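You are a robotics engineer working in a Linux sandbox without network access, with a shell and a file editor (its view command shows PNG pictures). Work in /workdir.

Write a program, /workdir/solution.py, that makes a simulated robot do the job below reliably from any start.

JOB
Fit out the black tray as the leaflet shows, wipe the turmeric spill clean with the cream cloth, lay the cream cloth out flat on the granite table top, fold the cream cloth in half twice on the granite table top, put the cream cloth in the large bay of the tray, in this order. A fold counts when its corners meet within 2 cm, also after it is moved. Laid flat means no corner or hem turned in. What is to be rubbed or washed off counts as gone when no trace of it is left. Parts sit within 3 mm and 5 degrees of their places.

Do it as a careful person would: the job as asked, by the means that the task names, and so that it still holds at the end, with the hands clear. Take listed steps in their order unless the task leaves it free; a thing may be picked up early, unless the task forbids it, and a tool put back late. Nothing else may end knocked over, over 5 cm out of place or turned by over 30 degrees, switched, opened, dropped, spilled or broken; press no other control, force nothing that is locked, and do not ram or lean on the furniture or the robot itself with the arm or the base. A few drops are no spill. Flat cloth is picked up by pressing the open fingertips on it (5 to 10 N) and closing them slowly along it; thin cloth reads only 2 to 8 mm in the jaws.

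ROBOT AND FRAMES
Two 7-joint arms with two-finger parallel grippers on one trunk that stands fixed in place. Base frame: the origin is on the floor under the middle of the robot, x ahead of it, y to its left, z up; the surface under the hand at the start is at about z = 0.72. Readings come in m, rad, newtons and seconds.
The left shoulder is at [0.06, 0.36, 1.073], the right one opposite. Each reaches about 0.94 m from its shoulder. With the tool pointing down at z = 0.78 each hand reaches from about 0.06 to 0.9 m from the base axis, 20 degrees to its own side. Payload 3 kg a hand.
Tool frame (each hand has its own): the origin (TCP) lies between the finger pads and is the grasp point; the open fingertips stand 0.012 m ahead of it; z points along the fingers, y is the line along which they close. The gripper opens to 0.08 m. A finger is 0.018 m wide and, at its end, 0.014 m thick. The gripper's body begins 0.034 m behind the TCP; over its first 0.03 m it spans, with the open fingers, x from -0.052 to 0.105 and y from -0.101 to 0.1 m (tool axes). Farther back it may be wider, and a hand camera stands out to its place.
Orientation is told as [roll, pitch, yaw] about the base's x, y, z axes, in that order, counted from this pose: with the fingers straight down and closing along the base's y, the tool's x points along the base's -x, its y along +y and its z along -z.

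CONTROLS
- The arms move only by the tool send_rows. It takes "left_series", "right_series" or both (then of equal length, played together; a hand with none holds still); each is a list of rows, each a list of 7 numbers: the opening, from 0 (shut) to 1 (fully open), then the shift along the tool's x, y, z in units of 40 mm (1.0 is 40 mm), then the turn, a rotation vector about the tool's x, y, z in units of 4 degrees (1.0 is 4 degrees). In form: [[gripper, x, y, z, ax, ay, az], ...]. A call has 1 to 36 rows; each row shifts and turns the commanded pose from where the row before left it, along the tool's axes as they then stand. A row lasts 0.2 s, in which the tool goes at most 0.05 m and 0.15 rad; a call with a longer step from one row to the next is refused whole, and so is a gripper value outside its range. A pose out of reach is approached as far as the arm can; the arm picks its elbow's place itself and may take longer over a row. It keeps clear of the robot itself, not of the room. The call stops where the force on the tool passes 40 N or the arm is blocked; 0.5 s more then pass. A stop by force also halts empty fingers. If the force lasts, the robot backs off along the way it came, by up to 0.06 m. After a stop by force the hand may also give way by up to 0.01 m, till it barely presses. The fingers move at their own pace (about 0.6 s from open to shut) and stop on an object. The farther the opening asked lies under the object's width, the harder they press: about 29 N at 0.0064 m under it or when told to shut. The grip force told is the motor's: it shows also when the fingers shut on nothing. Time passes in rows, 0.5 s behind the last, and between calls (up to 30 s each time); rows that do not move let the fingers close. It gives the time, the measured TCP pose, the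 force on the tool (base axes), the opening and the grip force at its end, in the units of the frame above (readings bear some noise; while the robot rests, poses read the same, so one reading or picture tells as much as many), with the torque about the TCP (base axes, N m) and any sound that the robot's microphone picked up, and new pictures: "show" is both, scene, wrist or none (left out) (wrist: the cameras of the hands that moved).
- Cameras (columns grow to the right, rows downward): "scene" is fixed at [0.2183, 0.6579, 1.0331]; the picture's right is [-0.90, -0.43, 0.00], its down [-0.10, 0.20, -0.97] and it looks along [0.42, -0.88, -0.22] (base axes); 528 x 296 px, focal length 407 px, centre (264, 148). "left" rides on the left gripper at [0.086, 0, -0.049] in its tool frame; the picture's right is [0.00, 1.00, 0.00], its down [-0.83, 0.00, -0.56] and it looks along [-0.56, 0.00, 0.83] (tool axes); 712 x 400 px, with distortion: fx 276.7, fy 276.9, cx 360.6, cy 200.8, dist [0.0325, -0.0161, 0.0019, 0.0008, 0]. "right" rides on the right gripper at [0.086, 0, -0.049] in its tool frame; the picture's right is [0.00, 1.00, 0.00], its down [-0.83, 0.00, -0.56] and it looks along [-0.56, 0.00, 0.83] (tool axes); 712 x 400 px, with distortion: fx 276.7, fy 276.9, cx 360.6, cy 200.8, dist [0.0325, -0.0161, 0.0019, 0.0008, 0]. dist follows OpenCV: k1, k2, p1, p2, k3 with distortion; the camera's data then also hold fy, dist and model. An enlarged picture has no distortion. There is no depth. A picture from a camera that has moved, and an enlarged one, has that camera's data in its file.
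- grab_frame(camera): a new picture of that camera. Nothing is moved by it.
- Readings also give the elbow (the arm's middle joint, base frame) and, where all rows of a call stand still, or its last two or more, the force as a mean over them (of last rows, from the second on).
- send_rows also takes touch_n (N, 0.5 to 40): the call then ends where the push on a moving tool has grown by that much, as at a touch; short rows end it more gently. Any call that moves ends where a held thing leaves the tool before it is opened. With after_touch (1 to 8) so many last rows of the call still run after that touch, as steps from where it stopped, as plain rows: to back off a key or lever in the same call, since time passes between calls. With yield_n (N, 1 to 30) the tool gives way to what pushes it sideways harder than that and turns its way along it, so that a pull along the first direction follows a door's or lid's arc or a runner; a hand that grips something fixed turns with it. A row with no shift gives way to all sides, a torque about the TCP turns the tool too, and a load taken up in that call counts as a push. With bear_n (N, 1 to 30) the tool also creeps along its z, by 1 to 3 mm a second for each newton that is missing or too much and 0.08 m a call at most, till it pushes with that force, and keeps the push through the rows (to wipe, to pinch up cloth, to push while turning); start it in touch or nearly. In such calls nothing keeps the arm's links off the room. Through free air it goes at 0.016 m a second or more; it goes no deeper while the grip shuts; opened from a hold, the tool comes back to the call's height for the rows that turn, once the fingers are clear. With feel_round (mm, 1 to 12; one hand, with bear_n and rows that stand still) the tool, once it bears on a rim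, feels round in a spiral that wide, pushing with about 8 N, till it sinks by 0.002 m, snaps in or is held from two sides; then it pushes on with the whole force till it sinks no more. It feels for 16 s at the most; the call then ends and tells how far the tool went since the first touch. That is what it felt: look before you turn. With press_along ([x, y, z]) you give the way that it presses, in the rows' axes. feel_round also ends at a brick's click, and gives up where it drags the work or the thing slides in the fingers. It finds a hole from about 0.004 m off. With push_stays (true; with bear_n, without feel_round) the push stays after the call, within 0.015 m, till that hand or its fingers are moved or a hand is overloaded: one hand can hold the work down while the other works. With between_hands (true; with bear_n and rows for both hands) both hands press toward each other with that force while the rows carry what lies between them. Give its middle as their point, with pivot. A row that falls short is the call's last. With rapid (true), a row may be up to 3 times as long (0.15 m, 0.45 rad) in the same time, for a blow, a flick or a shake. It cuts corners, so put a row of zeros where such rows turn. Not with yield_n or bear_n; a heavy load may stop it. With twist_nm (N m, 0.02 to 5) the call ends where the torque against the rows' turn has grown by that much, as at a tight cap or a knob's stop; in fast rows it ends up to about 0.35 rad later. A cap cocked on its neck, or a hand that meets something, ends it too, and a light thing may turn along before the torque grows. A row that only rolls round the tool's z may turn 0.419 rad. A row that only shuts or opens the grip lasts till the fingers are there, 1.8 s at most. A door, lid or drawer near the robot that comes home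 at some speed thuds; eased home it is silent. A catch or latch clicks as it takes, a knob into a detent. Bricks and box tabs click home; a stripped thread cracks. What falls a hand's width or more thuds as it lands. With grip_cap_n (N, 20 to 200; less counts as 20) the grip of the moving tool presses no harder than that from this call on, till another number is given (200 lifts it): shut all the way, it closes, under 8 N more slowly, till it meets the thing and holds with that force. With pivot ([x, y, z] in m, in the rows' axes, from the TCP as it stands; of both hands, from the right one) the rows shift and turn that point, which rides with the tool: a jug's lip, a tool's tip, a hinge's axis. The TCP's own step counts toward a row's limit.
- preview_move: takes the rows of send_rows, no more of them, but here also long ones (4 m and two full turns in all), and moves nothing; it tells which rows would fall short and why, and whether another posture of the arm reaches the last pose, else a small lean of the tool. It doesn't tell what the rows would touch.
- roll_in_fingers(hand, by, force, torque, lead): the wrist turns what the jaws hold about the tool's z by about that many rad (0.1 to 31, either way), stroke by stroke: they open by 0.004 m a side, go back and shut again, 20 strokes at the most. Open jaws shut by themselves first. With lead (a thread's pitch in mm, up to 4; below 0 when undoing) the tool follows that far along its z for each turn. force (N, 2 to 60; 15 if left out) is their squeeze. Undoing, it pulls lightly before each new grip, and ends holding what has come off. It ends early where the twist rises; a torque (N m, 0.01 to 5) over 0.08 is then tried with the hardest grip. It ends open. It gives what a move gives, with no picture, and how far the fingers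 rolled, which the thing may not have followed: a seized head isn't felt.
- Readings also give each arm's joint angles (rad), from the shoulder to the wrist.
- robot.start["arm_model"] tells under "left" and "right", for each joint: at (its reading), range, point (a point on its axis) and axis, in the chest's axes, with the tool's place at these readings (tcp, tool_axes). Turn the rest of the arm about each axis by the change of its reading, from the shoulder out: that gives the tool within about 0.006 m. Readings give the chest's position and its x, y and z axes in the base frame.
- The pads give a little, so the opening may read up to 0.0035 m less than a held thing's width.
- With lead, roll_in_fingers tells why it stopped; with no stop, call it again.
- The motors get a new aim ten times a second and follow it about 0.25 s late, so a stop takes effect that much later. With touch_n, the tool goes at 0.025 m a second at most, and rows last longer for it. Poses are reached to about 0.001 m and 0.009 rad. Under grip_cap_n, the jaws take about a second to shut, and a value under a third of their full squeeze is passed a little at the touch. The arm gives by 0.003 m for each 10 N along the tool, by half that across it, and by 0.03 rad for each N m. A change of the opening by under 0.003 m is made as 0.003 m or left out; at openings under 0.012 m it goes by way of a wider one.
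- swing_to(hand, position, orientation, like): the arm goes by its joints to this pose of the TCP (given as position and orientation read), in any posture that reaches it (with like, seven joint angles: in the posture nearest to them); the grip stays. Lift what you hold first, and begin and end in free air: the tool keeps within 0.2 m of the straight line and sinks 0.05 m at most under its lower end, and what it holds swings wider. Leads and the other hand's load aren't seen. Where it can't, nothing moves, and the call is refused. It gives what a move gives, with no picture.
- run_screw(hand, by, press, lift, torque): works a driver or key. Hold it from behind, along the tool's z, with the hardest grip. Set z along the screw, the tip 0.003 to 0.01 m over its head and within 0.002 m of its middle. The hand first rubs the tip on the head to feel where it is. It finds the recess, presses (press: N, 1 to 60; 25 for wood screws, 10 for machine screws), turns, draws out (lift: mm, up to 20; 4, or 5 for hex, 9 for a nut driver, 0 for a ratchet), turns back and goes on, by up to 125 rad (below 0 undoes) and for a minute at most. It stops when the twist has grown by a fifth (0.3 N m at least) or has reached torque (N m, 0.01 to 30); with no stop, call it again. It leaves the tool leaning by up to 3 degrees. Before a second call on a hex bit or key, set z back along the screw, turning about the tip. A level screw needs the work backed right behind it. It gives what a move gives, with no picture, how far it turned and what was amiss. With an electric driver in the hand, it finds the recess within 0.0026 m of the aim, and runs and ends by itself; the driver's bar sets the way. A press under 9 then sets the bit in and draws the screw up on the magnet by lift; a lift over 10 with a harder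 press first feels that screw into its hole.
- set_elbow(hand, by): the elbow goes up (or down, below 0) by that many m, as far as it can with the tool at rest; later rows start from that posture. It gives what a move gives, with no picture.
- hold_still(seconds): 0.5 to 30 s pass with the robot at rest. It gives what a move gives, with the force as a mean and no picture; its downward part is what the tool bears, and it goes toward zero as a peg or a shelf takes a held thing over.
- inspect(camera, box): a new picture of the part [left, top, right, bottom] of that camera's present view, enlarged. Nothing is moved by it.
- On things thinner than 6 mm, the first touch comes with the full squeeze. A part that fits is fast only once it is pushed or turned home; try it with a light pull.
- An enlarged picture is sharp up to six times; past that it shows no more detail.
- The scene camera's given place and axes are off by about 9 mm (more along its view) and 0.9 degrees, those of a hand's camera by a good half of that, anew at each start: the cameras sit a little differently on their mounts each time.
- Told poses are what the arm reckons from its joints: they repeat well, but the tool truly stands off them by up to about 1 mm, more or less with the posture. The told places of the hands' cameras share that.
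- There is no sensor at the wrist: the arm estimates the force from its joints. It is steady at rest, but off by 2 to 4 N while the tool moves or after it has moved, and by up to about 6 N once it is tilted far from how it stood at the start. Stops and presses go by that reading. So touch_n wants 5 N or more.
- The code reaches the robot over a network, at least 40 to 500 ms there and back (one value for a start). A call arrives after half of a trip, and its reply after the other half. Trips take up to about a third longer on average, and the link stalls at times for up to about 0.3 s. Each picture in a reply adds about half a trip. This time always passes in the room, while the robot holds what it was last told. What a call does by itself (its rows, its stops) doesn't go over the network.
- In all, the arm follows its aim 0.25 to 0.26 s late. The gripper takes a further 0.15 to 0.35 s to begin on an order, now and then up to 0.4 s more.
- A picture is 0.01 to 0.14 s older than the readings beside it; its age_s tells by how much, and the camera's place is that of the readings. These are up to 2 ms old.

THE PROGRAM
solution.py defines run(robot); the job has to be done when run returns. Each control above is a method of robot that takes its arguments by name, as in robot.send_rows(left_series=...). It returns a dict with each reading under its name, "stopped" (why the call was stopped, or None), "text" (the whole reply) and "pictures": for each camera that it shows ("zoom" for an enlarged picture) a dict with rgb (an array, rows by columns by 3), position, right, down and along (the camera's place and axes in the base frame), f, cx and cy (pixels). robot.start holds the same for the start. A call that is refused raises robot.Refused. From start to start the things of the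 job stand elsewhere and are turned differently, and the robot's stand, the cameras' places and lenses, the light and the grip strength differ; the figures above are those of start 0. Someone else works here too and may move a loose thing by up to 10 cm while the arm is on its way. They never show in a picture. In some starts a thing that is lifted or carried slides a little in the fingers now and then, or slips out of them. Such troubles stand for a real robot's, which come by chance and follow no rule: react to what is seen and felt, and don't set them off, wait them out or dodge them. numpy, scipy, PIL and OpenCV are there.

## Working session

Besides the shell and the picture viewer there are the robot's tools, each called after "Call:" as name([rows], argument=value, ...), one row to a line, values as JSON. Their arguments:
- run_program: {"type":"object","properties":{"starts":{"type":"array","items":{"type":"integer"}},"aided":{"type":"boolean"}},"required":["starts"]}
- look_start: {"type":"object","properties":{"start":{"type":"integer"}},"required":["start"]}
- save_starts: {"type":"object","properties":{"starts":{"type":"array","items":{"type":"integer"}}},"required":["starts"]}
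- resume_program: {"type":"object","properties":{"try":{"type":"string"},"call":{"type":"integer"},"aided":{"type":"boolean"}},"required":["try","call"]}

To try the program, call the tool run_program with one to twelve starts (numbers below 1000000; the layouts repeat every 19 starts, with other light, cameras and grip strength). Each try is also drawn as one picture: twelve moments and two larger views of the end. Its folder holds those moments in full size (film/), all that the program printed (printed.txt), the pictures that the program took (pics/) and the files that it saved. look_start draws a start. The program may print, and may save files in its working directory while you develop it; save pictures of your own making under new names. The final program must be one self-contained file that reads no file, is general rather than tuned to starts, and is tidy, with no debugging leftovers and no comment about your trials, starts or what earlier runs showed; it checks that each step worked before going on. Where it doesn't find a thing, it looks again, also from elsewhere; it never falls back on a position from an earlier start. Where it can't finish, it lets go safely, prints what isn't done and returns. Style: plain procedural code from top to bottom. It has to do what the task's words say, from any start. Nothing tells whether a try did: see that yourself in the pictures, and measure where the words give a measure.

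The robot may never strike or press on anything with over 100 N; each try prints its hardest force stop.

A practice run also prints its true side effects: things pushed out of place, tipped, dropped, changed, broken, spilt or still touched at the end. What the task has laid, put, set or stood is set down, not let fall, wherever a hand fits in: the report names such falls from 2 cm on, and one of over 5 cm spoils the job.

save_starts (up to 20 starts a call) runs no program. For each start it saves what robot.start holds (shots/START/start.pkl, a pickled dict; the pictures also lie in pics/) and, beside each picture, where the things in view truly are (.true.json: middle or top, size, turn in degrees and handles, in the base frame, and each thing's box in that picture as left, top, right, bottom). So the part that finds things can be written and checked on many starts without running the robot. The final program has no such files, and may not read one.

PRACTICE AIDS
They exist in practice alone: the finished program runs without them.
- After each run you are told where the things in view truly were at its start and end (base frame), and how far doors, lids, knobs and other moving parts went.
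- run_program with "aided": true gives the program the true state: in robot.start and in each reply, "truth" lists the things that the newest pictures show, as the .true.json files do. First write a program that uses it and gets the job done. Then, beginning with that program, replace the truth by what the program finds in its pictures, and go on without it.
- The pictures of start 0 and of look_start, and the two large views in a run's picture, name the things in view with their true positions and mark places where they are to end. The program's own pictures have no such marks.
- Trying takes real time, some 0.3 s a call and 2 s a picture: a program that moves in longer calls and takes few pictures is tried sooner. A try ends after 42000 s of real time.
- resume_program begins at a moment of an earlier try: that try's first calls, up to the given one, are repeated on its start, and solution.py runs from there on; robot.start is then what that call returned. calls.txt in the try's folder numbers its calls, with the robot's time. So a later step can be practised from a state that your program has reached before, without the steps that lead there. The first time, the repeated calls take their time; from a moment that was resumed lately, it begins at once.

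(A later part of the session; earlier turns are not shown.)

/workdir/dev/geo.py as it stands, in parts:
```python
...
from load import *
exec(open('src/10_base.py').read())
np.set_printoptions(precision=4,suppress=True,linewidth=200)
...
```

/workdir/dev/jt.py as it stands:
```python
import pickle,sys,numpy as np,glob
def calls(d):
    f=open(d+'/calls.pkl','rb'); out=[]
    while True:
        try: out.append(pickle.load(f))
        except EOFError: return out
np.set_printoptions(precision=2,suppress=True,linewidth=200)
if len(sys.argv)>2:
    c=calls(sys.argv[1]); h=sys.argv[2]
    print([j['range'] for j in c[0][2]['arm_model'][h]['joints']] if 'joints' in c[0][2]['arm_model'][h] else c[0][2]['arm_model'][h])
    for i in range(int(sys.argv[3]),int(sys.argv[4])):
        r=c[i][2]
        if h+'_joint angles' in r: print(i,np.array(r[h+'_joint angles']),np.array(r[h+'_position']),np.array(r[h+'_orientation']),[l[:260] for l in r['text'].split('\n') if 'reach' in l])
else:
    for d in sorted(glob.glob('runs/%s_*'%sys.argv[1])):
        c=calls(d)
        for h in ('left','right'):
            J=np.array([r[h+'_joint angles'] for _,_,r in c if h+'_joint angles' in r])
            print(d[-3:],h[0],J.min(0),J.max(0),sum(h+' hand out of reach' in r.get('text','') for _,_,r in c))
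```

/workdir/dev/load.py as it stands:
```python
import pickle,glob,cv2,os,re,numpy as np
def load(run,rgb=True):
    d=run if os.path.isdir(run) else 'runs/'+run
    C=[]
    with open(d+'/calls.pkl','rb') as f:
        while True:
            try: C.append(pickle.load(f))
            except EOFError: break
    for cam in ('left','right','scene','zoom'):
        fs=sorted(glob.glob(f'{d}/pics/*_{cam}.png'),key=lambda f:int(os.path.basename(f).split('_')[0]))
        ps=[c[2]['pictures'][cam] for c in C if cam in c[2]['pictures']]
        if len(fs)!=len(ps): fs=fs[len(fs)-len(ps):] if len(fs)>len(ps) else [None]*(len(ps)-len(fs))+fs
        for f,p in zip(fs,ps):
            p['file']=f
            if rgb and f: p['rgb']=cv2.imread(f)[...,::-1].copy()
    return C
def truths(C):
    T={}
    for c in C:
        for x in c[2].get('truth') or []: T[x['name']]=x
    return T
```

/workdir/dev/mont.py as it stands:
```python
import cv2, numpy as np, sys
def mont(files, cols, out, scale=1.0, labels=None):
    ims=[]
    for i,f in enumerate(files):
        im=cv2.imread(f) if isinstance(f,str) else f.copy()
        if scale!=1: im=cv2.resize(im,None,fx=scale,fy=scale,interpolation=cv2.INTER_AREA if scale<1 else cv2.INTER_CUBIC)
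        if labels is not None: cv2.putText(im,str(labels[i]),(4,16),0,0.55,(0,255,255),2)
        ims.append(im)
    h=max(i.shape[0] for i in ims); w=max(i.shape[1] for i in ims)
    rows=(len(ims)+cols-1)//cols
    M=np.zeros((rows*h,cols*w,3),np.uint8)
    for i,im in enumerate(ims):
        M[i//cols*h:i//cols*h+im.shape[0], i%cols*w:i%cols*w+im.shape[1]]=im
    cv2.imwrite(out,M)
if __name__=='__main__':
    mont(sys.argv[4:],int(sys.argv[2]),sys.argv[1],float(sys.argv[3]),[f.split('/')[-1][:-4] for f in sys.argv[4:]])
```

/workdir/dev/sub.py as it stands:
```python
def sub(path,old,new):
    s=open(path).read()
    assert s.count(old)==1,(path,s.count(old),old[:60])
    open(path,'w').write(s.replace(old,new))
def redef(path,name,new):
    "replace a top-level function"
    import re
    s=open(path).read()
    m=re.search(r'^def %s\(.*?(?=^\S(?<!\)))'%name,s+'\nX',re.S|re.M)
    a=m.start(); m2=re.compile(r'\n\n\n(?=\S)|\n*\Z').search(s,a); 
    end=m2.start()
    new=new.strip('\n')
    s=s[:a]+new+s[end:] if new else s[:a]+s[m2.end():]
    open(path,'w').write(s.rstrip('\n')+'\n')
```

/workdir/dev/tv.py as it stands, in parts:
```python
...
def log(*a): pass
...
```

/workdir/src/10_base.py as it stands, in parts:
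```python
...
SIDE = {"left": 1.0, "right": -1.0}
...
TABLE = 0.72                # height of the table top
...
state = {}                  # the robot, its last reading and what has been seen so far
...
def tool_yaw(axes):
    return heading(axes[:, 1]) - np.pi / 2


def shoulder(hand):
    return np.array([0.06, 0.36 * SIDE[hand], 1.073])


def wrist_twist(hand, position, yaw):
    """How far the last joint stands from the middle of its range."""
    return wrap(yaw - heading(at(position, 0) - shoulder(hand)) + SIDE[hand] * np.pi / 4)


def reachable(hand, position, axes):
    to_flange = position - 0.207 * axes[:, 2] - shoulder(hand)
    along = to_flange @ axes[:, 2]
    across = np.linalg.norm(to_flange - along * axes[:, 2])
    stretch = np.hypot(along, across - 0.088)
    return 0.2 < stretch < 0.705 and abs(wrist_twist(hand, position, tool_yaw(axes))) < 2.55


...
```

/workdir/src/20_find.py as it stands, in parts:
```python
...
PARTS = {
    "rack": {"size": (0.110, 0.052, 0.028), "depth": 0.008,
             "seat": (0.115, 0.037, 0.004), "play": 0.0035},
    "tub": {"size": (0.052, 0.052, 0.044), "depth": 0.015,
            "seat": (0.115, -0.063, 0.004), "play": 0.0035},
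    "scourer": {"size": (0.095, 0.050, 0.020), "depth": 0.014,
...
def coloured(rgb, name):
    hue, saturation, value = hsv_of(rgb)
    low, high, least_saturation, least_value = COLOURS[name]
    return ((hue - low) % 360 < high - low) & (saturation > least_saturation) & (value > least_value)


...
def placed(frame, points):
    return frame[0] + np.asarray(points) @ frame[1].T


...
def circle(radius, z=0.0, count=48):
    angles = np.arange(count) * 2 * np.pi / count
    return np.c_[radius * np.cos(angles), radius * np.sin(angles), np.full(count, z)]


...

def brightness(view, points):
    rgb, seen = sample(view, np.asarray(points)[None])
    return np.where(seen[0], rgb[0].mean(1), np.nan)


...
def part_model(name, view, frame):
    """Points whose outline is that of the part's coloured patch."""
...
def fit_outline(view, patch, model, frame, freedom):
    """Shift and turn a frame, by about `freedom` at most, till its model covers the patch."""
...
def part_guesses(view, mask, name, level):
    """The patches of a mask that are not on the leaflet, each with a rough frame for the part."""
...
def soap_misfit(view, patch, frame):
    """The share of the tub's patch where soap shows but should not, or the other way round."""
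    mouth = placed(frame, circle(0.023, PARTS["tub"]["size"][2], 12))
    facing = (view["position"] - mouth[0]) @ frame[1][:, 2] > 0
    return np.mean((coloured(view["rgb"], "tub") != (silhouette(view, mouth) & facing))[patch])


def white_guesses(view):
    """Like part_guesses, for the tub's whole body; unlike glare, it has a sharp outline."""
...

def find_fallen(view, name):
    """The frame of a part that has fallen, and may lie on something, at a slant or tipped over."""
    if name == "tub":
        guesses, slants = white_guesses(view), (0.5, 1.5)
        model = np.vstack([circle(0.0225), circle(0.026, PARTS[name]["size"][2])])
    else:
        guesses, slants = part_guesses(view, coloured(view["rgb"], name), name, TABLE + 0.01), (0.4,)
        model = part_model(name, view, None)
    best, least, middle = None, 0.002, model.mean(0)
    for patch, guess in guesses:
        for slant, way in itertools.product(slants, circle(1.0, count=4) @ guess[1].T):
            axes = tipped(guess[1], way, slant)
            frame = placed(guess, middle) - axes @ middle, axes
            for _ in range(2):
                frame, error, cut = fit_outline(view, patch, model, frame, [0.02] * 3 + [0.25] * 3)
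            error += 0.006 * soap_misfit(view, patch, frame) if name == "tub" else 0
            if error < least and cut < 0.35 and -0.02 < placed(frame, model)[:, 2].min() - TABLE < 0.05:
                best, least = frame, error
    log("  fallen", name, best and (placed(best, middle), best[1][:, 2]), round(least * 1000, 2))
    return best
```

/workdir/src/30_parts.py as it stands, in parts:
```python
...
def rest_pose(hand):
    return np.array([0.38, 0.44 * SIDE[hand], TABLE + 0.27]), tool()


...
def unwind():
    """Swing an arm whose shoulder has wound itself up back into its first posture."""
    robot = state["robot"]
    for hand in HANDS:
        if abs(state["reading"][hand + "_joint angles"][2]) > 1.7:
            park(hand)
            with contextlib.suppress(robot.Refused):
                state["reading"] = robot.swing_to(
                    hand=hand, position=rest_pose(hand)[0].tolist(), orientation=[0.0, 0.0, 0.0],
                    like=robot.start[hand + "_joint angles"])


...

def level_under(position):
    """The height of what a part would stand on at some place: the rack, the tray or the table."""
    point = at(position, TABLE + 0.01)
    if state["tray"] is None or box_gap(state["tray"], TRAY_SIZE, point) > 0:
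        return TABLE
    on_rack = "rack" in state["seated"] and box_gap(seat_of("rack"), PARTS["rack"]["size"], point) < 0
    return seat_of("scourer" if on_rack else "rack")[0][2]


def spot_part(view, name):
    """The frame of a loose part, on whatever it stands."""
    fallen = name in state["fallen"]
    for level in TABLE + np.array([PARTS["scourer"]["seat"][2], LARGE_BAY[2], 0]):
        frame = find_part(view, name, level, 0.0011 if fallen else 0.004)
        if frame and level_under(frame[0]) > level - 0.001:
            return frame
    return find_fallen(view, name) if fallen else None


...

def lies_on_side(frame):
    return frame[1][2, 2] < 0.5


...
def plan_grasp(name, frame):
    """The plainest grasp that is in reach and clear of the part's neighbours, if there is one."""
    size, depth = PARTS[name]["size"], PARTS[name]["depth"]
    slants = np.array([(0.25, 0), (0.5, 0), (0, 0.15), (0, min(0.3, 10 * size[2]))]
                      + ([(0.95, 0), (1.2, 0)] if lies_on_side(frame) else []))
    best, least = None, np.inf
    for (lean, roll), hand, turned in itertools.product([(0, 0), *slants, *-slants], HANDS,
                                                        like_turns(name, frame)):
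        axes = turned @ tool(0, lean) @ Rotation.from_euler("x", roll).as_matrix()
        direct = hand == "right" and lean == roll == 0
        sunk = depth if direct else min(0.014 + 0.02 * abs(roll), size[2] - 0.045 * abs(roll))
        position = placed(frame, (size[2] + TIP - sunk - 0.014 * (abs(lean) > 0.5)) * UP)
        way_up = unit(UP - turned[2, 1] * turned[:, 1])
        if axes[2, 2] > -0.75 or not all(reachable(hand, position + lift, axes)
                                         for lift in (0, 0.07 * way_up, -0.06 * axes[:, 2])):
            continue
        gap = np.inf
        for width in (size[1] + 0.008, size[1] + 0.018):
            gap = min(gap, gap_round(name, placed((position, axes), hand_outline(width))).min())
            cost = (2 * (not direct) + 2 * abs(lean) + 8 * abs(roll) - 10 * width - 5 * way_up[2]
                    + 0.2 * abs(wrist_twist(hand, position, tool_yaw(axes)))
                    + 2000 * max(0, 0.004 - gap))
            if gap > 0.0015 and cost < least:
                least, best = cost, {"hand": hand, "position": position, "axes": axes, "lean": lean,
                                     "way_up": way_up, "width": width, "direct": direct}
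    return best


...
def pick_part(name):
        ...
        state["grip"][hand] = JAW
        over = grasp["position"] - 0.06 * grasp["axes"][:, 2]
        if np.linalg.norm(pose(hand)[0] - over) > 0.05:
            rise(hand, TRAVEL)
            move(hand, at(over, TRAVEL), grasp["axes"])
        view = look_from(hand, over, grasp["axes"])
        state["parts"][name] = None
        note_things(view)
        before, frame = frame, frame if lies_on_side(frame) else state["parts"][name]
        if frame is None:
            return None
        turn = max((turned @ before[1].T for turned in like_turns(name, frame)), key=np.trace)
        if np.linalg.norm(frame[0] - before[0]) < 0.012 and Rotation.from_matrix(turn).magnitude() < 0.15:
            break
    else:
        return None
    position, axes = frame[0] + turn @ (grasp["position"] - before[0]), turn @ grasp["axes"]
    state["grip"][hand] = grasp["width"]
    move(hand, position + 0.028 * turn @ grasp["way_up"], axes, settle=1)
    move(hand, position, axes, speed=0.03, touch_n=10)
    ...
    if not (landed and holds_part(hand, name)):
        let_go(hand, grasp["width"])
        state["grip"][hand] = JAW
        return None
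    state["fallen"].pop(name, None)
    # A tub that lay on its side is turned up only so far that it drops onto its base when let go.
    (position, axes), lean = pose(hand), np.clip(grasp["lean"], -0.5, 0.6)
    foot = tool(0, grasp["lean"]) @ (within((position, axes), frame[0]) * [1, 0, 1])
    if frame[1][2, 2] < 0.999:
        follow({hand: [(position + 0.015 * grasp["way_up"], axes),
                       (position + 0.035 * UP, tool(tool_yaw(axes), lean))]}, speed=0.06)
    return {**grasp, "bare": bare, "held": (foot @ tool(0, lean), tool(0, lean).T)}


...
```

```bash
cd /workdir; grep -v "^  part" runs/089_start420/log.txt | awk '/DROP rack/{f=1} f' | sed 's/(\[\[.*//'| cut -c1-150 | sed -n 7,80p; cat dev/tv.py; cat dev/tail.py
```

```text
  #45 grab_frame right 
  fallen rack (array([ 0.4641, -0.2241,  0.7435]), array([-0.5516, -0.0248,  0.8337])) 0.35
grasp rack right True [ 0.4541 -0.2245  0.7585] [0.06 0.  ] [ 0.5516  0.0248 -0.8337] -4.68
  #46 90.2 send_  R [0.4758, -0.2305, 0.8802] [0.002, 0.199, 1.604] F[-0.3, -1.4, 0.5] w0.08 
  #47 91.9 send_  R [0.4213, -0.2257, 0.8798] [-0.586, -0.002, 1.609] F[0.3, -0.3, -1.5] w0.08 
  #48 92.8 send_  R [0.4213, -0.2256, 0.8512] [-0.586, -0.002, 1.611] F[1.1, 0.6, -1.2] w0.08  right hand out of reach, approached as far as the arm c
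  #49 grab_frame right 
  fallen rack (array([ 0.4647, -0.2239,  0.745 ]), array([-0.535 ,  0.0163,  0.8447])) 0.36
  #50 94.9 send_  R [0.4235, -0.2249, 0.845] [-0.578, 0.0, 1.602] F[0.9, -1.4, -1.5] w0.0619  right hand out of reach, approached as far as the arm ca
  #51 95.9 send_ {'touch_n': 10} R [0.4256, -0.2251, 0.8412] [-0.578, 0.0, 1.602] F[1.7, -0.3, -1.3] w0.059  right hand out of reach, approached as fa
  #52 97.1 send_  R [0.4256, -0.225, 0.8412] [-0.578, 0.0, 1.602] F[1.9, -0.2, -1.1] w0.059 
  #53 98.2 send_  R [0.4257, -0.2243, 0.8706] [-0.58, 0.007, 1.602] F[1.1, -1.0, -1.9] w0.059 
  #54 99.5 send_  R [0.4258, -0.2246, 0.8805] [-0.58, 0.007, 1.602] F[1.0, -0.7, -1.5] w0.08 
  #55 103.3 send_  R [0.3807, -0.4395, 0.9902] [-0.002, 0.005, 0.002] F[-0.1, -0.5, -1.2] w0.08 
  #56 105.9 swing {'hand': 'right'} R [0.3798, -0.44, 0.9896] [0.002, 0.0, 0.003] F[-0.9, -0.1, -0.9] w0.08 
  #57 109.3 send_  R [0.4265, -0.2243, 0.8496] [-0.003, 0.204, 1.599] F[-1.1, -2.7, -0.5] w0.08 
  #58 grab_frame right 
  fallen rack (array([ 0.4646, -0.2241,  0.7434]), array([-0.5502, -0.0135,  0.8349])) 0.32
grasp rack right True [ 0.4547 -0.2243  0.7584] [0.06 0.  ] [ 0.5502  0.0135 -0.8349] -4.68
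  #59 112.0 send_  R [0.4214, -0.2255, 0.8089] [-0.578, 0.0, 1.595] F[2.0, -1.0, -1.9] w0.08 
  #60 grab_frame right 
  fallen rack (array([ 0.4646, -0.2239,  0.7454]), array([-0.5431,  0.011 ,  0.8396])) 0.31
  #61 114.1 send_  R [0.4404, -0.2236, 0.7836] [-0.573, 0.023, 1.587] F[1.7, -0.8, -0.9] w0.0619 
  #62 115.8 send_ {'touch_n': 10} R [0.4543, -0.2235, 0.7611] [-0.573, 0.023, 1.587] F[0.9, -0.7, -1.0] w0.059 
  #63 117.6 send_ {'grip_cap_n': 25} R [0.4545, -0.2238, 0.7611] [-0.574, 0.021, 1.587] F[0.9, -0.6, -1.4] w0.0512 
  #64 118.6 hold_ {'seconds': 0.5} 
  #65 120.7 send_  R [0.4541, -0.2235, 0.7962] [-0.003, 0.002, 1.602] F[-0.4, 1.0, -1.9] w0.0512 
  #66 121.5 send_  R [0.4541, -0.2237, 0.7963] [-0.005, 0.002, 1.602] F[-0.5, 0.9, -1.7] w0.0512 
  #67 122.9 send_  R [0.483, -0.2503, 0.7963] [-0.005, -0.002, 1.567] F[0.1, -0.2, 0.8] w0.0512  right hand out of reach, approached as far as the arm
  #68 grab_frame right 
hold rack [-0.0001  0.      0.0327] [-0.0009 -0.0008  0.0327] [ 0.0061 -0.0277  0.0005] 0.00026061231868859127 0.25
in place [ 0. 27.]
  #69 123.9 send_  R [0.4817, -0.2505, 0.805] [-0.014, -0.005, 1.567] F[0.0, 0.2, 0.3] w0.0512  right hand out of reach, approached as far as the arm 
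  #70 124.7 send_  R [0.4889, -0.2506, 0.805] [-0.021, -0.009, 1.523] F[-0.5, -1.6, -1.3] w0.0512  right hand out of reach, approached as far as the a
  #71 grab_frame right 
rim [ 0.6464 -0.2827  0.72  ] 0.09 [ 0. 33.] 33
  #72 125.7 send_  R [0.4879, -0.2513, 0.8135] [-0.033, -0.005, 1.525] F[0.7, -1.4, -0.9] w0.0512  right hand out of reach, approached as far as the a
  #73 126.5 send_  R [0.4856, -0.2499, 0.822] [-0.04, -0.016, 1.461] F[1.0, -0.1, -1.8] w0.0512  right hand out of reach, approached as far as the arm
  #74 grab_frame right 
  #75 127.7 send_  R [0.4843, -0.2501, 0.83] [-0.047, -0.021, 1.463] F[0.4, -0.7, -1.5] w0.0512  right hand out of reach, approached as far as the arm
  #76 128.7 send_  R [0.4687, -0.2758, 0.8509] [-0.049, -0.023, 1.26] F[-0.7, 0.3, -0.9] w0.0512  right hand out of reach, approached as far as the ar
  #77 131.7 send_  L [0.4591, 0.2009, 1.0398] [-0.002, -0.149, -0.004] F[0.4, -0.3, -1.5] w0.08 
  #78 grab_frame left 
  #79 132.8 send_  R [0.478, -0.2763, 0.8486] [-0.061, -0.033, 1.224] F[0.5, -1.3, -2.6] w0.0512  right hand out of reach, approached as far as the ar
  #80 grab_frame right 
rim [ 0.6488 -0.2853  0.72  ] 0.86 [ 1. 45.] 54
  #81 135.0 send_  L [0.3787, 0.4391, 0.9904] [0.0, -0.004, 0.005] F[2.9, -1.8, 1.0] w0.08 
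  #82 135.8 send_  R [0.4767, -0.2772, 0.8576] [-0.066, -0.038, 1.223] F[0.6, -1.0, -0.7] w0.0512  right hand out of reach, approached as far as the a
  #83 136.6 send_  R [0.476, -0.2742, 0.8584] [-0.073, -0.031, 1.206] F[1.6, -0.7, -1.2] w0.0512  right hand out of reach, approached as far as the ar
  #84 grab_frame right 
  #85 137.7 send_  R [0.4749, -0.275, 0.8624] [-0.078, -0.038, 1.206] F[0.9, -0.7, -0.7] w0.0512  right hand out of reach, approached as far as the ar
  #86 138.5 send_  R [0.4765, -0.2755, 0.8632] [-0.079, -0.039, 1.197] F[0.9, -0.2, -0.9] w0.0512  right hand out of reach, approached as far as the a
  #87 grab_frame right 
  #88 139.6 send_  R [0.4847, -0.2763, 0.8617] [-0.086, -0.044, 1.154] F[-0.6, 0.1, -1.8] w0.0512  right hand out of reach, approached as far as the a
  #89 grab_frame right 
rim [ 0.6062 -0.2865  0.72  ] 0.2 [42. 40.] 103
  #90 141.5 send_  R [0.485, -0.2765, 0.7961] [-0.086, -0.044, 1.155] F[-0.8, 0.0, -0.6] w0.0512 
  #91 143.3 send_  R [0.486, -0.2495, 0.7955] [-0.016, 0.03, 1.571] F[0.6, 0.2, -1.2] w0.0512  right hand out of reach, approached as far as the arm c
  #92 grab_frame right 
hold rack [-0.0009 -0.0008  0.0327] [-0.0007 -0.0004  0.033 ] [ 0.0023 -0.0021  0.0039] 0.0001627755362167547 0.3333333333333333
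  #93 144.3 send_  R [0.493, -0.2498, 0.7939] [-0.025, 0.025, 1.571] F[-0.5, -0.3, -0.6] w0.0512  right hand out of reach, approached as far as the ar
  #94 145.1 send_  R [0.4996, -0.25, 0.7918] [-0.033, 0.021, 1.571] F[-0.4, -0.3, -1.3] w0.0512  right hand out of reach, approached as far as the arm
  #95 147.0 send_ {'touch_n': 7} R [0.5098, -0.2508, 0.7893] [-0.04, 0.017, 1.571] F[0.2, 0.0, -1.0] w0.0512  right hand out of reach, approached as f
standing 0.03232759788463313
  #96 152.7 send_ {'bear_n': 15, 'feel_round': 4} R [0.5143, -0.2527, 0.7583] [0.002, 0.003, 1.573] F[0.2, 0.1, 0.1] w0.0512 stopped in row 4 (right h
  #97 153.5 send_  R [0.5143, -0.2527, 0.7583] [0.002, 0.003, 1.573] F[0.4, -0.2, -0.8] w0.0512 
  #98 154.7 send_  R [0.5143, -0.2527, 0.7583] [0.002, 0.003, 1.573] F[0.0, 0.0, -0.7] w0.0552 
  #99 155.5 send_  R [0.5143, -0.2527, 0.7583] [0.002, 0.003, 1.573] F[-0.1, 0.0, -0.9] w0.0552  right hand out of reach, approached as far as the arm
  #100 156.8 send_  R [0.5143, -0.2527, 0.7583] [0.002, 0.003, 1.573] F[0.0, 0.0, -0.9] w0.08  right hand out of reach, approached as far as the arm c
  #101 157.6 send_  R [0.5143, -0.2527, 0.7583] [0.002, 0.003, 1.573] F[0.0, 0.1, -0.8] w0.08  right hand out of reach, approached as far as the arm c
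  #102 grab_frame right 
  #103 158.5 send_  R [0.5143, -0.2527, 0.7583] [0.002, 0.003, 1.573] F[0.0, 0.1, -0.9] w0.08  right hand out of reach, approached as far as the arm c
  #104 159.3 send_  R [0.5143, -0.2527, 0.7583] [0.002, 0.003, 1.573] F[0.0, 0.1, -0.9] w0.08  right hand out of reach, approached as far as the arm c
  #105 grab_frame right 
# tv.py RUN name from_call : refit a fallen part in all later pictures, compare with the truth
import sys,glob,pickle,time; sys.path.insert(0,'dev')
from load import *
for f in sorted(glob.glob('src/*.py')): exec(open(f).read())
def log(*a): pass
np.set_printoptions(precision=3,suppress=True)
r=glob.glob('runs/'+sys.argv[1])[0]; name=sys.argv[2]
C=load(r,rgb=False); state.update(pickle.load(open(r+'/state_begun.pkl','rb')))
for k in range(int(sys.argv[3]),min(len(C),int(sys.argv[4]))):
    if C[k][0]!='grab_frame': continue
    h=C[k][1]['camera']; state['reading']=[c[2] for c in C[:k] if 'time' in c[2] and 'left_position' in c[2]][-1]; p=C[k][2]['pictures'][h]; p['rgb']=cv2.imread(p['file'])[...,::-1].copy(); view=hand_view(h,p)
    t=[x for x in C[k][2]['truth'] if name in x['name']]; t0=time.time()
    state["fallen"]={name}; state["seated"]={"rack"}-{name}; tr=truths(C[:k+1])["black tray"]; state["tray"]=frame_on_table(tr["centre"],np.radians(tr["yaw"]+90)); f=spot_part(view,name); t=[x for n,x in truths(C[:k+1]).items() if name in n]
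    print(k,t and (t[0]['centre'],t[0]['yaw'],t[0].get('tilt')),f and (np.round(1000*(placed(f,PARTS[name]['size'][2]/2*UP)-t[0]['centre'])),round(np.degrees(heading(f[1][:,0]))),round(np.degrees(np.arccos(f[1][2,2]))),f[1][:,2]),round(time.time()-t0,1))
# tail.py RUNS n cols W [crop]: the last n hand pictures of resumed runs
import sys,glob,cv2,os; sys.path.insert(0,'dev')
from mont import mont
a=sys.argv; ims=[];L=[]
for r in a[1].split(','):
  fs=sorted(glob.glob(f'runs/{r}_*/pics/*_left*.png')+glob.glob(f'runs/{r}_*/pics/*_right*.png'),key=lambda f:int(os.path.basename(f).split('_')[0]))
  for f in fs[-int(a[2]):]:
    im=cv2.imread(f)[::-1,::-1]
    x0,y0,x1,y1=map(int,a[5:9]) if len(a)>5 else (150,0,560,300); im=im[y0:y1,x0:x1]
    W=int(a[4]); ims.append(cv2.resize(im,(W,W*im.shape[0]//im.shape[1]),interpolation=cv2.INTER_AREA)); L.append(r+' '+os.path.basename(f)[:5])
mont(ims,int(a[3]),'view/a.png',1,L)
```

```bash
cd /workdir; python3 dev/jt.py runs/089_start420 right 44 72 | tail -n +2 | cut -c1-330;  python3 dev/jt.py runs/089_start420 right 99 101 | tail -n +2 | cut -c1-330; grep -c "out of reach" runs/08[23]*/log.txt runs/07[67]*/log.txt | grep -v ":0"; for s in 433 445; do python3 dev/jt.py runs/083_start$s right 0 300 2>/dev/null| grep "out of" | cut -c1-330; done
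```

```text
44 [-0.71  0.28  1.    2.52 -0.74  0.66 -0.69] [ 0.48 -0.23  0.85] [0.   0.2  1.61] []
46 [-0.82  0.14  1.14  2.54 -0.54  0.67 -0.84] [ 0.48 -0.23  0.88] [0.  0.2 1.6] []
47 [-1.19 -0.41  1.61  3.03 -0.33 -0.47 -0.74] [ 0.42 -0.23  0.88] [-0.59 -0.    1.61] []
48 [-1.54 -0.42  2.01  3.   -0.14 -0.58 -0.86] [ 0.42 -0.23  0.85] [-0.59 -0.    1.61] ['right hand out of reach, approached as far as the arm can: row 1 (row 1: joint 4, 6 at its end (1 is at the shoulder); short by 0.006 m and 0.0 rad)']
50 [-1.65 -0.39  2.15  2.99 -0.03 -0.57 -0.95] [ 0.42 -0.22  0.84] [-0.58  0.    1.6 ] ['right hand out of reach, approached as far as the arm can: row 1 (row 1: joint 6 at its end (1 is at the shoulder); short by 0.029 m and 0.017 rad)']
51 [-1.68 -0.41  2.17  2.98 -0.04 -0.58 -0.93] [ 0.43 -0.23  0.84] [-0.58  0.    1.6 ] ['right hand out of reach, approached as far as the arm can: row 2 (row 2: joint 6 at its end (1 is at the shoulder); short by 0.007 m and 0.0 rad)']
52 [-1.68 -0.41  2.17  2.98 -0.05 -0.58 -0.93] [ 0.43 -0.23  0.84] [-0.58  0.    1.6 ] []
53 [-1.38 -0.28  1.92  3.01  0.11 -0.46 -1.1 ] [ 0.43 -0.22  0.87] [-0.58  0.01  1.6 ] []
54 [-1.23 -0.24  1.78  3.02  0.18 -0.43 -1.18] [ 0.43 -0.22  0.88] [-0.58  0.01  1.6 ] []
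55 [-0.94 -0.74  0.74  2.82  0.57  1.   -0.68] [ 0.38 -0.44  0.99] [-0.    0.01  0.  ] []
56 [ 0.11 -0.62 -0.38  2.85 -0.28  0.89 -0.04] [ 0.38 -0.44  0.99] [0. 0. 0.] []
57 [ 0.62  0.04 -0.23  2.7  -0.39  0.5  -0.87] [ 0.43 -0.22  0.85] [-0.   0.2  1.6] []
59 [ 0.51  0.19 -0.17  2.63 -2.59  0.27  1.32] [ 0.42 -0.23  0.81] [-0.58  0.    1.59] []
61 [ 0.5   0.31 -0.16  2.55 -2.58  0.3   1.33] [ 0.44 -0.22  0.78] [-0.57  0.02  1.59] []
62 [ 0.5   0.4  -0.15  2.48 -2.64  0.31  1.4 ] [ 0.45 -0.22  0.76] [-0.57  0.02  1.59] []
63 [ 0.5   0.4  -0.15  2.48 -2.65  0.31  1.41] [ 0.45 -0.22  0.76] [-0.57  0.02  1.59] []
64 [ 0.5   0.4  -0.15  2.48 -2.65  0.31  1.41] [ 0.45 -0.22  0.76] [-0.57  0.02  1.59] []
65 [ 0.72  0.62 -0.52  2.08 -2.58 -0.57  1.34] [ 0.45 -0.22  0.8 ] [-0.   0.   1.6] []
66 [ 0.72  0.62 -0.52  2.09 -2.58 -0.57  1.34] [ 0.45 -0.22  0.8 ] [-0.01  0.    1.6 ] []
67 [ 0.45  0.62 -0.26  1.98 -2.85 -0.57  1.56] [ 0.48 -0.25  0.8 ] [-0.01 -0.    1.57] ['right hand out of reach, approached as far as the arm can: row 4 (row 4: joint 5, 6 at its end (1 is at the shoulder); short by 0.027 m and 0.0 rad)']
69 [ 0.45  0.6  -0.27  1.99 -2.85 -0.57  1.56] [ 0.48 -0.25  0.81] [-0.01 -0.01  1.57] ['right hand out of reach, approached as far as the arm can: row 1 (row 1: joint 5, 6 at its end (1 is at the shoulder); short by 0.012 m and 0.017 rad)']
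70 [ 0.46  0.61 -0.28  1.98 -2.84 -0.58  1.58] [ 0.49 -0.25  0.81] [-0.02 -0.01  1.52] ['right hand out of reach, approached as far as the arm can: row 1 (row 1: joint 5, 6 at its end (1 is at the shoulder); short by 0.018 m and 0.087 rad)']
99 [ 0.42  0.78 -0.27  1.82 -2.8  -0.59  1.51] [ 0.51 -0.25  0.76] [0.   0.   1.57] ['right hand out of reach, approached as far as the arm can: row 1 (row 1: joint 6 at its end (1 is at the shoulder); short by 0.01 m and 0.0 rad)']
100 [ 0.42  0.78 -0.27  1.82 -2.8  -0.59  1.51] [ 0.51 -0.25  0.76] [0.   0.   1.57] ['right hand out of reach, approached as far as the arm can: row 1 (row 1: joint 6 at its end (1 is at the shoulder); short by 0.032 m and 0.0 rad)']
runs/082_start423/log.txt:1
runs/082_start425/log.txt:1
runs/083_start433/log.txt:1
runs/083_start445/log.txt:1
runs/076_start407/log.txt:1
137 [ 0.82  1.19  0.43  1.11 -0.5   0.94 -1.31] [0.41 0.31 0.75] [ 0.   -0.    2.62] ['right hand out of reach, approached as far as the arm can: row 1 (row 1: the arm would meet the other arm; short by 0.008 m and 0.0 rad)']
102 [ 0.65  1.21  0.7   1.21 -0.8   0.99 -1.27] [0.4  0.3  0.76] [-0.   -0.    2.72] ['right hand out of reach, approached as far as the arm can: row 2 (row 2: the arm would meet the other arm; short by 0.019 m and 0.0 rad)']
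```

```bash
cd /workdir; for r in 083_start433 083_start445 082_start423 082_start425 076_start407; do echo == $r; grep -v "^  part" runs/$r/log.txt | sed 's/(\[\[.*//' | grep -B4 -A7 "out of reach" | sed 's/F\[[^]]*\]//g; s/approached as far as the arm can//' | cut -c1-210; done
```

```text
== 083_start433
  #134 grab_frame right 
unmoved [0, 0]
  #135 264.0 send_  R [0.5393, 0.2373, 0.7369] [0.003, -0.002, 2.616]  w0.0044 
  #136 266.1 send_  R [0.4063, 0.3148, 0.7373] [0.005, -0.002, 2.615]  w0.0044 
  #137 266.9 send_  R [0.4061, 0.3141, 0.7475] [0.001, -0.002, 2.616]  w0.0044  right hand out of reach, : row 1 (row 1: the arm would meet the other arm; short by 0.008 m and 0.0 rad)
  #138 271.5 send_  L [0.5365, 0.257, 1.04] [-0.002, 0.293, 0.0]  w0.0801 R [0.3791, -0.4394, 0.9898] [0.002, -0.002, 0.002]  w0.0044 
  #139 grab_frame left 
sheet [0.4825 0.2733] 0.05235987755982989 [np.float64(0.035), np.float64(0.005), np.float64(0.012), np.float64(0.161)] 1
flat [ -42.  -13. -184.   33.] [13.  2.  0.  4.] [[0.664, 0.412], [0.352, 0.39], [0.364, 0.125], [0.533, 0.129]]
  #140 275.0 send_  L [0.4815, 0.2742, 0.7953] [-0.007, 0.002, -1.148]  w0.059 R [0.3805, -0.4406, 0.99] [0.0, -0.002, 0.003]  w0.0044 
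  #141 grab_frame left 
unmoved [0, 0]
== 083_start445
  #99 grab_frame right 
unmoved [0, 0]
  #100 187.9 send_  R [0.5364, 0.2442, 0.7374] [-0.005, -0.004, 2.719]  w0.0034 
  #101 189.9 send_  R [0.396, 0.3055, 0.737] [-0.005, -0.002, 2.719]  w0.0034 
  #102 190.9 send_  R [0.3959, 0.3048, 0.7561] [-0.003, -0.004, 2.719]  w0.0034  right hand out of reach, : row 2 (row 2: the arm would meet the other arm; short by 0.019 m and 0.0 rad)
  #103 195.7 send_  L [0.5306, 0.2653, 1.039] [0.003, 0.298, -0.002]  w0.0797 R [0.3838, -0.4405, 0.9908] [0.0, -0.002, 0.002]  w0.0034 
  #104 grab_frame left 
sheet [0.4792 0.2738] 0.10471975511965978 [np.float64(0.038), np.float64(0.006), np.float64(0.01), np.float64(0.161)] 1
flat [ -42.  -14. -185.   32.] [11.  4.  0.  3.] [[0.651, 0.424], [0.341, 0.38], [0.372, 0.117], [0.541, 0.132]]
  #105 199.2 send_  L [0.479, 0.2732, 0.7956] [-0.002, 0.002, -1.126]  w0.0598 R [0.3807, -0.4405, 0.9893] [-0.002, -0.002, 0.002]  w0.0034 
  #106 grab_frame left 
unmoved [0, 0]
== 082_start423
  #108 grab_frame right 
unmoved [0, 0]
  #109 234.4 send_  R [0.5357, 0.2211, 0.7377] [0.0, -0.001, 2.622]  w0.004 
  #110 236.5 send_  R [0.4029, 0.2988, 0.7371] [0.0, 0.0, 2.62]  w0.004 
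  #111 237.8 send_  R [0.4027, 0.2994, 0.7728] [-0.002, -0.002, 2.613]  w0.004  right hand out of reach, : row 3 (row 3: the arm would meet the other arm; short by 0.019 m and 0.0 rad)
  #112 242.6 send_  L [0.5354, 0.2439, 1.0411] [-0.004, 0.293, 0.0]  w0.0796 R [0.3807, -0.4405, 0.9903] [0.002, 0.0, 0.0]  w0.004 
  #113 grab_frame left 
  #114 244.6 send_  L [0.3994, 0.1998, 1.0399] [0.004, 0.3, 0.0]  w0.0796 R [0.3808, -0.4401, 0.9901] [0.0, 0.0, 0.002]  w0.004 
  #115 grab_frame left 
sheet [0.4787 0.261 ] 3.0106929596902186 [np.float64(0.007), np.float64(0.163), np.float64(0.049), np.float64(0.046)] 1
flat [-188.   36.  -94.  -15.] [ 2.  4. 14. -2.] [[0.34, 0.131], [0.505, 0.116], [0.668, 0.386], [0.408, 0.386]]
  #116 249.6 send_  L [0.3803, 0.4394, 0.9906] [0.0, 0.002, 0.0]  w0.0796 R [0.4779, 0.2614, 0.7927] [-0.003, 0.003, 1.54]  w0.0598 
== 082_start425
  #98 grab_frame right 
unmoved [0, 0]
  #99 197.9 send_  R [0.5315, 0.2325, 0.737] [0.0, -0.002, 2.622]  w0.0044 
  #100 200.5 send_  R [0.4015, 0.3094, 0.7373] [-0.002, 0.0, 2.62]  w0.0036 
  #101 201.5 send_  R [0.4009, 0.3087, 0.7553] [0.0, 0.0, 2.62]  w0.0036  right hand out of reach, : row 2 (row 2: the arm would meet the other arm; short by 0.019 m and 0.0 rad)
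  #102 206.1 send_  L [0.5317, 0.2538, 1.0401] [0.002, 0.296, 0.0]  w0.0798 R [0.3805, -0.4395, 0.9904] [0.0, 0.0, 0.004]  w0.0036 
  #103 grab_frame left 
sheet [0.4765 0.2679] 0.026179938779914945 [np.float64(0.035), np.float64(0.004), np.float64(0.012), np.float64(0.163)] 1
flat [ -42.  -13. -185.   32.] [11.  2.  1.  3.] [[0.662, 0.401], [0.35, 0.388], [0.355, 0.122], [0.524, 0.123]]
  #104 210.7 send_  L [0.3798, 0.4393, 0.9908] [-0.004, 0.004, 0.005]  w0.0798 R [0.4786, 0.2674, 0.7959] [-0.002, -0.004, 1.628]  w0.0598 
  #105 grab_frame right 
unmoved [0, 0]
== 076_start407
  #98 grab_frame right 
unmoved [0, 0]
  #99 207.4 send_  R [0.5352, 0.2429, 0.7367] [-0.003, -0.004, 2.724]  w0.0035 
  #100 209.5 send_  R [0.4004, 0.3027, 0.7375] [-0.003, 0.0, 2.725]  w0.0035 
  #101 210.6 send_  R [0.4, 0.3029, 0.7602] [-0.004, -0.004, 2.724]  w0.0035  right hand out of reach, : row 2 (row 2: the arm would meet the other arm; short by 0.016 m and 0.0 rad)
  #102 215.5 send_  L [0.533, 0.261, 1.0402] [0.002, 0.298, 0.003]  w0.08 R [0.3794, -0.4402, 0.9921] [-0.002, 0.003, 0.002]  w0.0035 
  #103 grab_frame left 
sheet [0.4998 0.2616] 0.1308996938995747 [np.float64(0.034), np.float64(0.002), np.float64(0.011), np.float64(0.161)] 1
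flat [ -39.  -11. -185.   32.] [11.  1.  2.  3.] [[0.671, 0.412], [0.359, 0.368], [0.395, 0.103], [0.563, 0.121]]
  #104 219.5 send_  L [0.5004, 0.2604, 0.7955] [0.002, -0.004, -1.119]  w0.06 R [0.3809, -0.4397, 0.9902] [0.003, -0.003, 0.002]  w0.0035 
  #105 grab_frame left 
unmoved [0, 0]
```

```bash
cd /workdir; cat > /tmp/e3.py <<'EOF'
import sys; sys.path.insert(0,'dev')
from sub import *
f='src/30_parts.py'
redef('src/10_base.py','reachable','''
def reachable(hand, position, axes, least_bend=-np.pi):
    """Whether an arm reaches a pose with its wrist bent by at least so much."""
    to_flange = position - 0.207 * axes[:, 2] - shoulder(hand)
    along = to_flange @ axes[:, 2]
    across = np.linalg.norm(to_flange - along * axes[:, 2]) - 0.088
    stretch = np.hypot(along, across)
    return (0.2 < stretch < 0.705 and abs(wrist_twist(hand, position, tool_yaw(axes))) < 2.55
            and np.arctan2(across, along) - np.arccos(1.272 * stretch + 0.06 / stretch) > least_bend + 0.21)
''')
sub(f,'''not all(reachable(hand, position + lift, axes)
''','''not all(reachable(hand, position + lift, axes, 0.15)
''')
sub(f,'''np.array([0.38, 0.44 * SIDE[hand], TABLE + 0.27])''','''np.array([0.38, 0.02 + 0.46 * SIDE[hand], TABLE + 0.27])''')
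sub(f,'''whose shoulder has wound''','''whose shoulder or forearm has wound''')
sub(f,'''        if abs(state["reading"][hand + "_joint angles"][2]) > 1.7:''','''        joints = state["reading"][hand + "_joint angles"]
        if abs(joints[2]) > 1.7 or abs(joints[4]) > 2.4:''')
sub(f,'''        before, frame = frame, frame if lies_on_side(frame) else state["parts"][name]
        if frame is None:
            return None
''','''        before = frame
        if name != "tub" or not is_aslant(before):      # a tipped tub is judged better from above
            frame = state["parts"][name]
        if frame is None:
            return None
''')
redef(f,'lies_on_side','''
def is_aslant(frame):
    return frame[1][2, 2] < 0.999
''')
sub(f,'if lies_on_side(frame) else','if frame[1][2, 2] < 0.75 else')
sub(f,'    if frame[1][2, 2] < 0.999:\n        follow','    if is_aslant(frame):\n        follow')
redef('src/20_find.py','find_fallen','''
def find_fallen(view, name):
    """The frame of a part that has fallen and leans on something, or of the tub on its side."""
    if name == "tub":
        guesses, slants = white_guesses(view), (0.5, 1.49)
        model = np.vstack([circle(0.0225), circle(0.026, PARTS[name]["size"][2])])
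    else:
        guesses, slants = part_guesses(view, coloured(view["rgb"], name), name, TABLE + 0.01), (0.4,)
        model = part_model(name, view, None)
    best, least, middle = None, 0.002, model.mean(0)
    for patch, guess in guesses:
        for slant, yaw in itertools.product(slants, np.arange(4) * np.pi / 2):
            axes = guess[1] @ Rotation.from_euler("yz", (slant, yaw)).as_matrix()
            centre, freedom = placed(guess, middle), [0.02] * 3 + [0.25] * 3
            if slant > 1:
                centre[2], freedom = level_under(centre) + 0.0245, (0.001, 0.02, 0.02, 0.4, 0.01, 0.01)
            frame = centre - axes @ middle, axes
            for _ in range(2):
                frame, error, cut = fit_outline(view, patch, model, frame, freedom)
            error += 0.006 * soap_misfit(view, patch, frame) if name == "tub" else 0
            rests = -0.02 < placed(frame, model)[:, 2].min() - TABLE < 0.05
            if error < least and cut < 0.35 and rests and (slant > 1 or frame[1][2, 2] > 0.35):
                best, least = frame, error
    log("  fallen", name, best and (placed(best, middle), best[1][:, 2]), round(least * 1000, 2))
    return best
''')
s=open(f).read()
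import re
# level_under and seat_of move up beside the finders
for n in ('level_under','seat_of'):
    m=re.search(r'^def %s\(.*?\n\n\n'%n,s,re.S|re.M); s=s.replace(m[0],'')
    sub('src/20_find.py','def brightness(' if n=='level_under' else 'def level_under(',m[0]+('def brightness(' if n=='level_under' else 'def level_under('))
open(f,'w').write(s)
EOF
python3 /tmp/e3.py; dev/build.sh dev/drop.py; python3 dev/undef.py; python3 dev/tv.py 089_start426 tub 60 128;  python3 dev/tv.py 088_start420 tub 110 150; python3 dev/tv.py 088_start430 tub 75 110; python3 dev/tv.py 089_start430 tub 80 100
```

```text
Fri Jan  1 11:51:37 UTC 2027
unused set()
62 ([0.547, -0.215, 0.746], 178.0, 90) None 0.2
63 ([0.547, -0.215, 0.746], 178.0, 90) None 0.1
68 ([0.547, -0.215, 0.746], 178.0, 90) None 3.3
70 ([0.547, -0.215, 0.746], 178.0, 90) (array([-2.,  9., -4.]), 2, 84, array([0.989, 0.114, 0.097])) 1.7
79 ([0.545, -0.176, 0.746], 178.0, 90) (array([-3.,  2., -0.]), 90, 85, array([0.017, 0.996, 0.09 ])) 5.3
88 ([0.56, -0.14, 0.746], 178.0, 90) (array([ -5.,  10., -10.]), 91, 81, array([-0.071,  0.986,  0.151])) 0.8
97 ([0.56, -0.179, 0.746], 178.0, 90) (array([-3.,  2.,  0.]), 90, 85, array([0.036, 0.995, 0.091])) 0.9
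106 ([0.545, -0.142, 0.746], 178.0, 90) (array([-5.,  9., -7.]), 91, 83, array([-0.033,  0.992,  0.125])) 0.9
115 ([0.56, -0.177, 0.746], 178.0, 90) (array([-3.,  3., -1.]), 90, 84, array([0.014, 0.994, 0.109])) 1.3
124 ([0.545, -0.141, 0.746], 178.0, 90) (array([-4.,  8., -7.]), 91, 83, array([-0.043,  0.992,  0.116])) 1.1
110 ([0.536, -0.342, 0.75], -88.0, 90) None 2.9
113 ([0.536, -0.342, 0.75], -88.0, 90) (array([ 0., -0.,  2.]), -3, 89, array([0.999, 0.038, 0.022])) 1.7
117 ([0.536, -0.342, 0.75], -88.0, 90) (array([-0.,  1., -2.]), -28, 90, array([1.   , 0.022, 0.001])) 0.9
121 ([0.536, -0.342, 0.75], -88.0, 90) (array([0., 0., 1.]), -80, 90, array([0.998, 0.057, 0.001])) 2.6
128 ([0.536, -0.343, 0.75], -88.0, 90) (array([-0.,  1., -0.]), -74, 90, array([0.999, 0.054, 0.001])) 13.8
131 ([0.536, -0.343, 0.75], -88.0, 90) (array([ 3., -3.,  1.]), -9, 88, array([0.994, 0.102, 0.029])) 0.9
134 ([0.536, -0.343, 0.75], -88.0, 90) (array([ 0., -0.,  3.]), -5, 89, array([0.999, 0.045, 0.015])) 1.3
143 ([0.535, -0.332, 0.75], -90.0, 90) (array([ 0.,  0., -0.]), -50, 90, array([ 1.   , -0.002,  0.001])) 12.5
146 ([0.535, -0.332, 0.75], -90.0, 90) (array([ 3., -2.,  0.]), -2, 86, array([0.994, 0.091, 0.062])) 1.5
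149 ([0.535, -0.332, 0.75], -90.0, 90) (array([ 1.,  0., -0.]), -71, 90, array([1.   , 0.008, 0.001])) 1.1
76 ([0.658, -0.451, 0.75], -88.0, 90) None 0.8
79 ([0.658, -0.451, 0.75], -88.0, 90) (array([-1.,  1.,  7.]), 97, 90, array([-1.   , -0.013,  0.001])) 1.9
81 ([0.658, -0.451, 0.75], -88.0, 90) None 1.1
84 ([0.658, -0.451, 0.75], -88.0, 90) (array([ 2.,  1., -0.]), 111, 90, array([-1.   , -0.025,  0.001])) 1.2
87 ([0.658, -0.451, 0.75], -88.0, 90) None 1.3
90 ([0.658, -0.451, 0.75], -88.0, 90) None 0.8
93 ([0.658, -0.451, 0.75], -88.0, 90) (array([1., 1., 1.]), 112, 90, array([-1.   , -0.025,  0.001])) 4.7
96 ([0.658, -0.451, 0.75], -88.0, 90) None 1.2
99 ([0.658, -0.451, 0.75], -88.0, 90) None 1.0
102 ([0.658, -0.451, 0.75], -88.0, 90) (array([ 2.,  2., -0.]), 128, 90, array([-1.   , -0.027,  0.001])) 3.4
105 ([0.658, -0.451, 0.75], -88.0, 90) None 0.9
108 ([0.658, -0.451, 0.75], -88.0, 90) None 1.0
82 ([0.696, -0.447, 0.756], -19.0, 35) None 0.1
83 ([0.696, -0.447, 0.756], -19.0, 35) None 0.2
88 ([0.696, -0.447, 0.756], -19.0, 35) (array([ 3., -2.,  6.]), 86, 37, array([-0.605, -0.055,  0.794])) 4.3
92 ([0.696, -0.447, 0.756], -19.0, 35) None 0.2
95 ([0.696, -0.447, 0.756], -19.0, 35) (array([-0., -3.,  8.]), 176, 38, array([-0.609, -0.066,  0.791])) 5.4
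97 ([0.696, -0.447, 0.756], -19.0, 35) None 0.1
```

```bash
cd /workdir; python3 - <<'EOF'
import sys; sys.path.insert(0,'dev')
from sub import *
f='src/20_find.py'
sub(f,'(0.5, 1.49)','(0.5, np.pi / 2)')
sub(f,'level_under(centre) + 0.0245, (0.001, 0.02, 0.02, 0.4, 0.01, 0.01)','level_under(centre) + 0.026, (1e-5, 0.02, 0.02, 0.4, 1e-4, 1e-4)')
import glob,cv2
from load import *
from mont import mont
C=load('runs/089_start426',rgb=False)
ims=[];L=[]
for k in (68,70,79,88):
    p=C[k][2]['pictures']['right']; ims.append(cv2.imread(p['file'])); L.append(str(k)); print(k,p['position'],p['right'],p['down'])
mont(ims,2,'view/a.png',1,L)
EOF
python3 dev/tv.py 089_start426 tub 64 100
```

```text
68 [ 0.5389 -0.3837  0.916 ] [-0.9996 -0.0258  0.    ] [-0.0238  0.9197  0.392 ]
70 [ 0.4619 -0.3087  0.9146] [-0.0023  1.     -0.0032] [0.9231 0.0033 0.3845]
79 [ 0.5502 -0.2361  0.9152] [-0.9997 -0.0222  0.0019] [-0.0198  0.9207  0.39  ]
88 [ 0.5595 -0.2081  0.9153] [-0.9997 -0.024  -0.0011] [-0.0226  0.9215  0.3878]
68 ([0.547, -0.215, 0.746], 178.0, 90) None 1.1
70 ([0.547, -0.215, 0.746], 178.0, 90) (array([-4.,  7., -0.]), 5, 90, array([0.991, 0.131, 0.   ])) 1.4
79 ([0.545, -0.176, 0.746], 178.0, 90) (array([-2.,  4.,  0.]), -5, 90, array([-0.999,  0.054, -0.   ])) 2.5
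88 ([0.56, -0.14, 0.746], 178.0, 90) None 1.0
97 ([0.56, -0.179, 0.746], 178.0, 90) (array([-2.,  1., -0.]), 89, 90, array([0.025, 1.   , 0.   ])) 0.9
```

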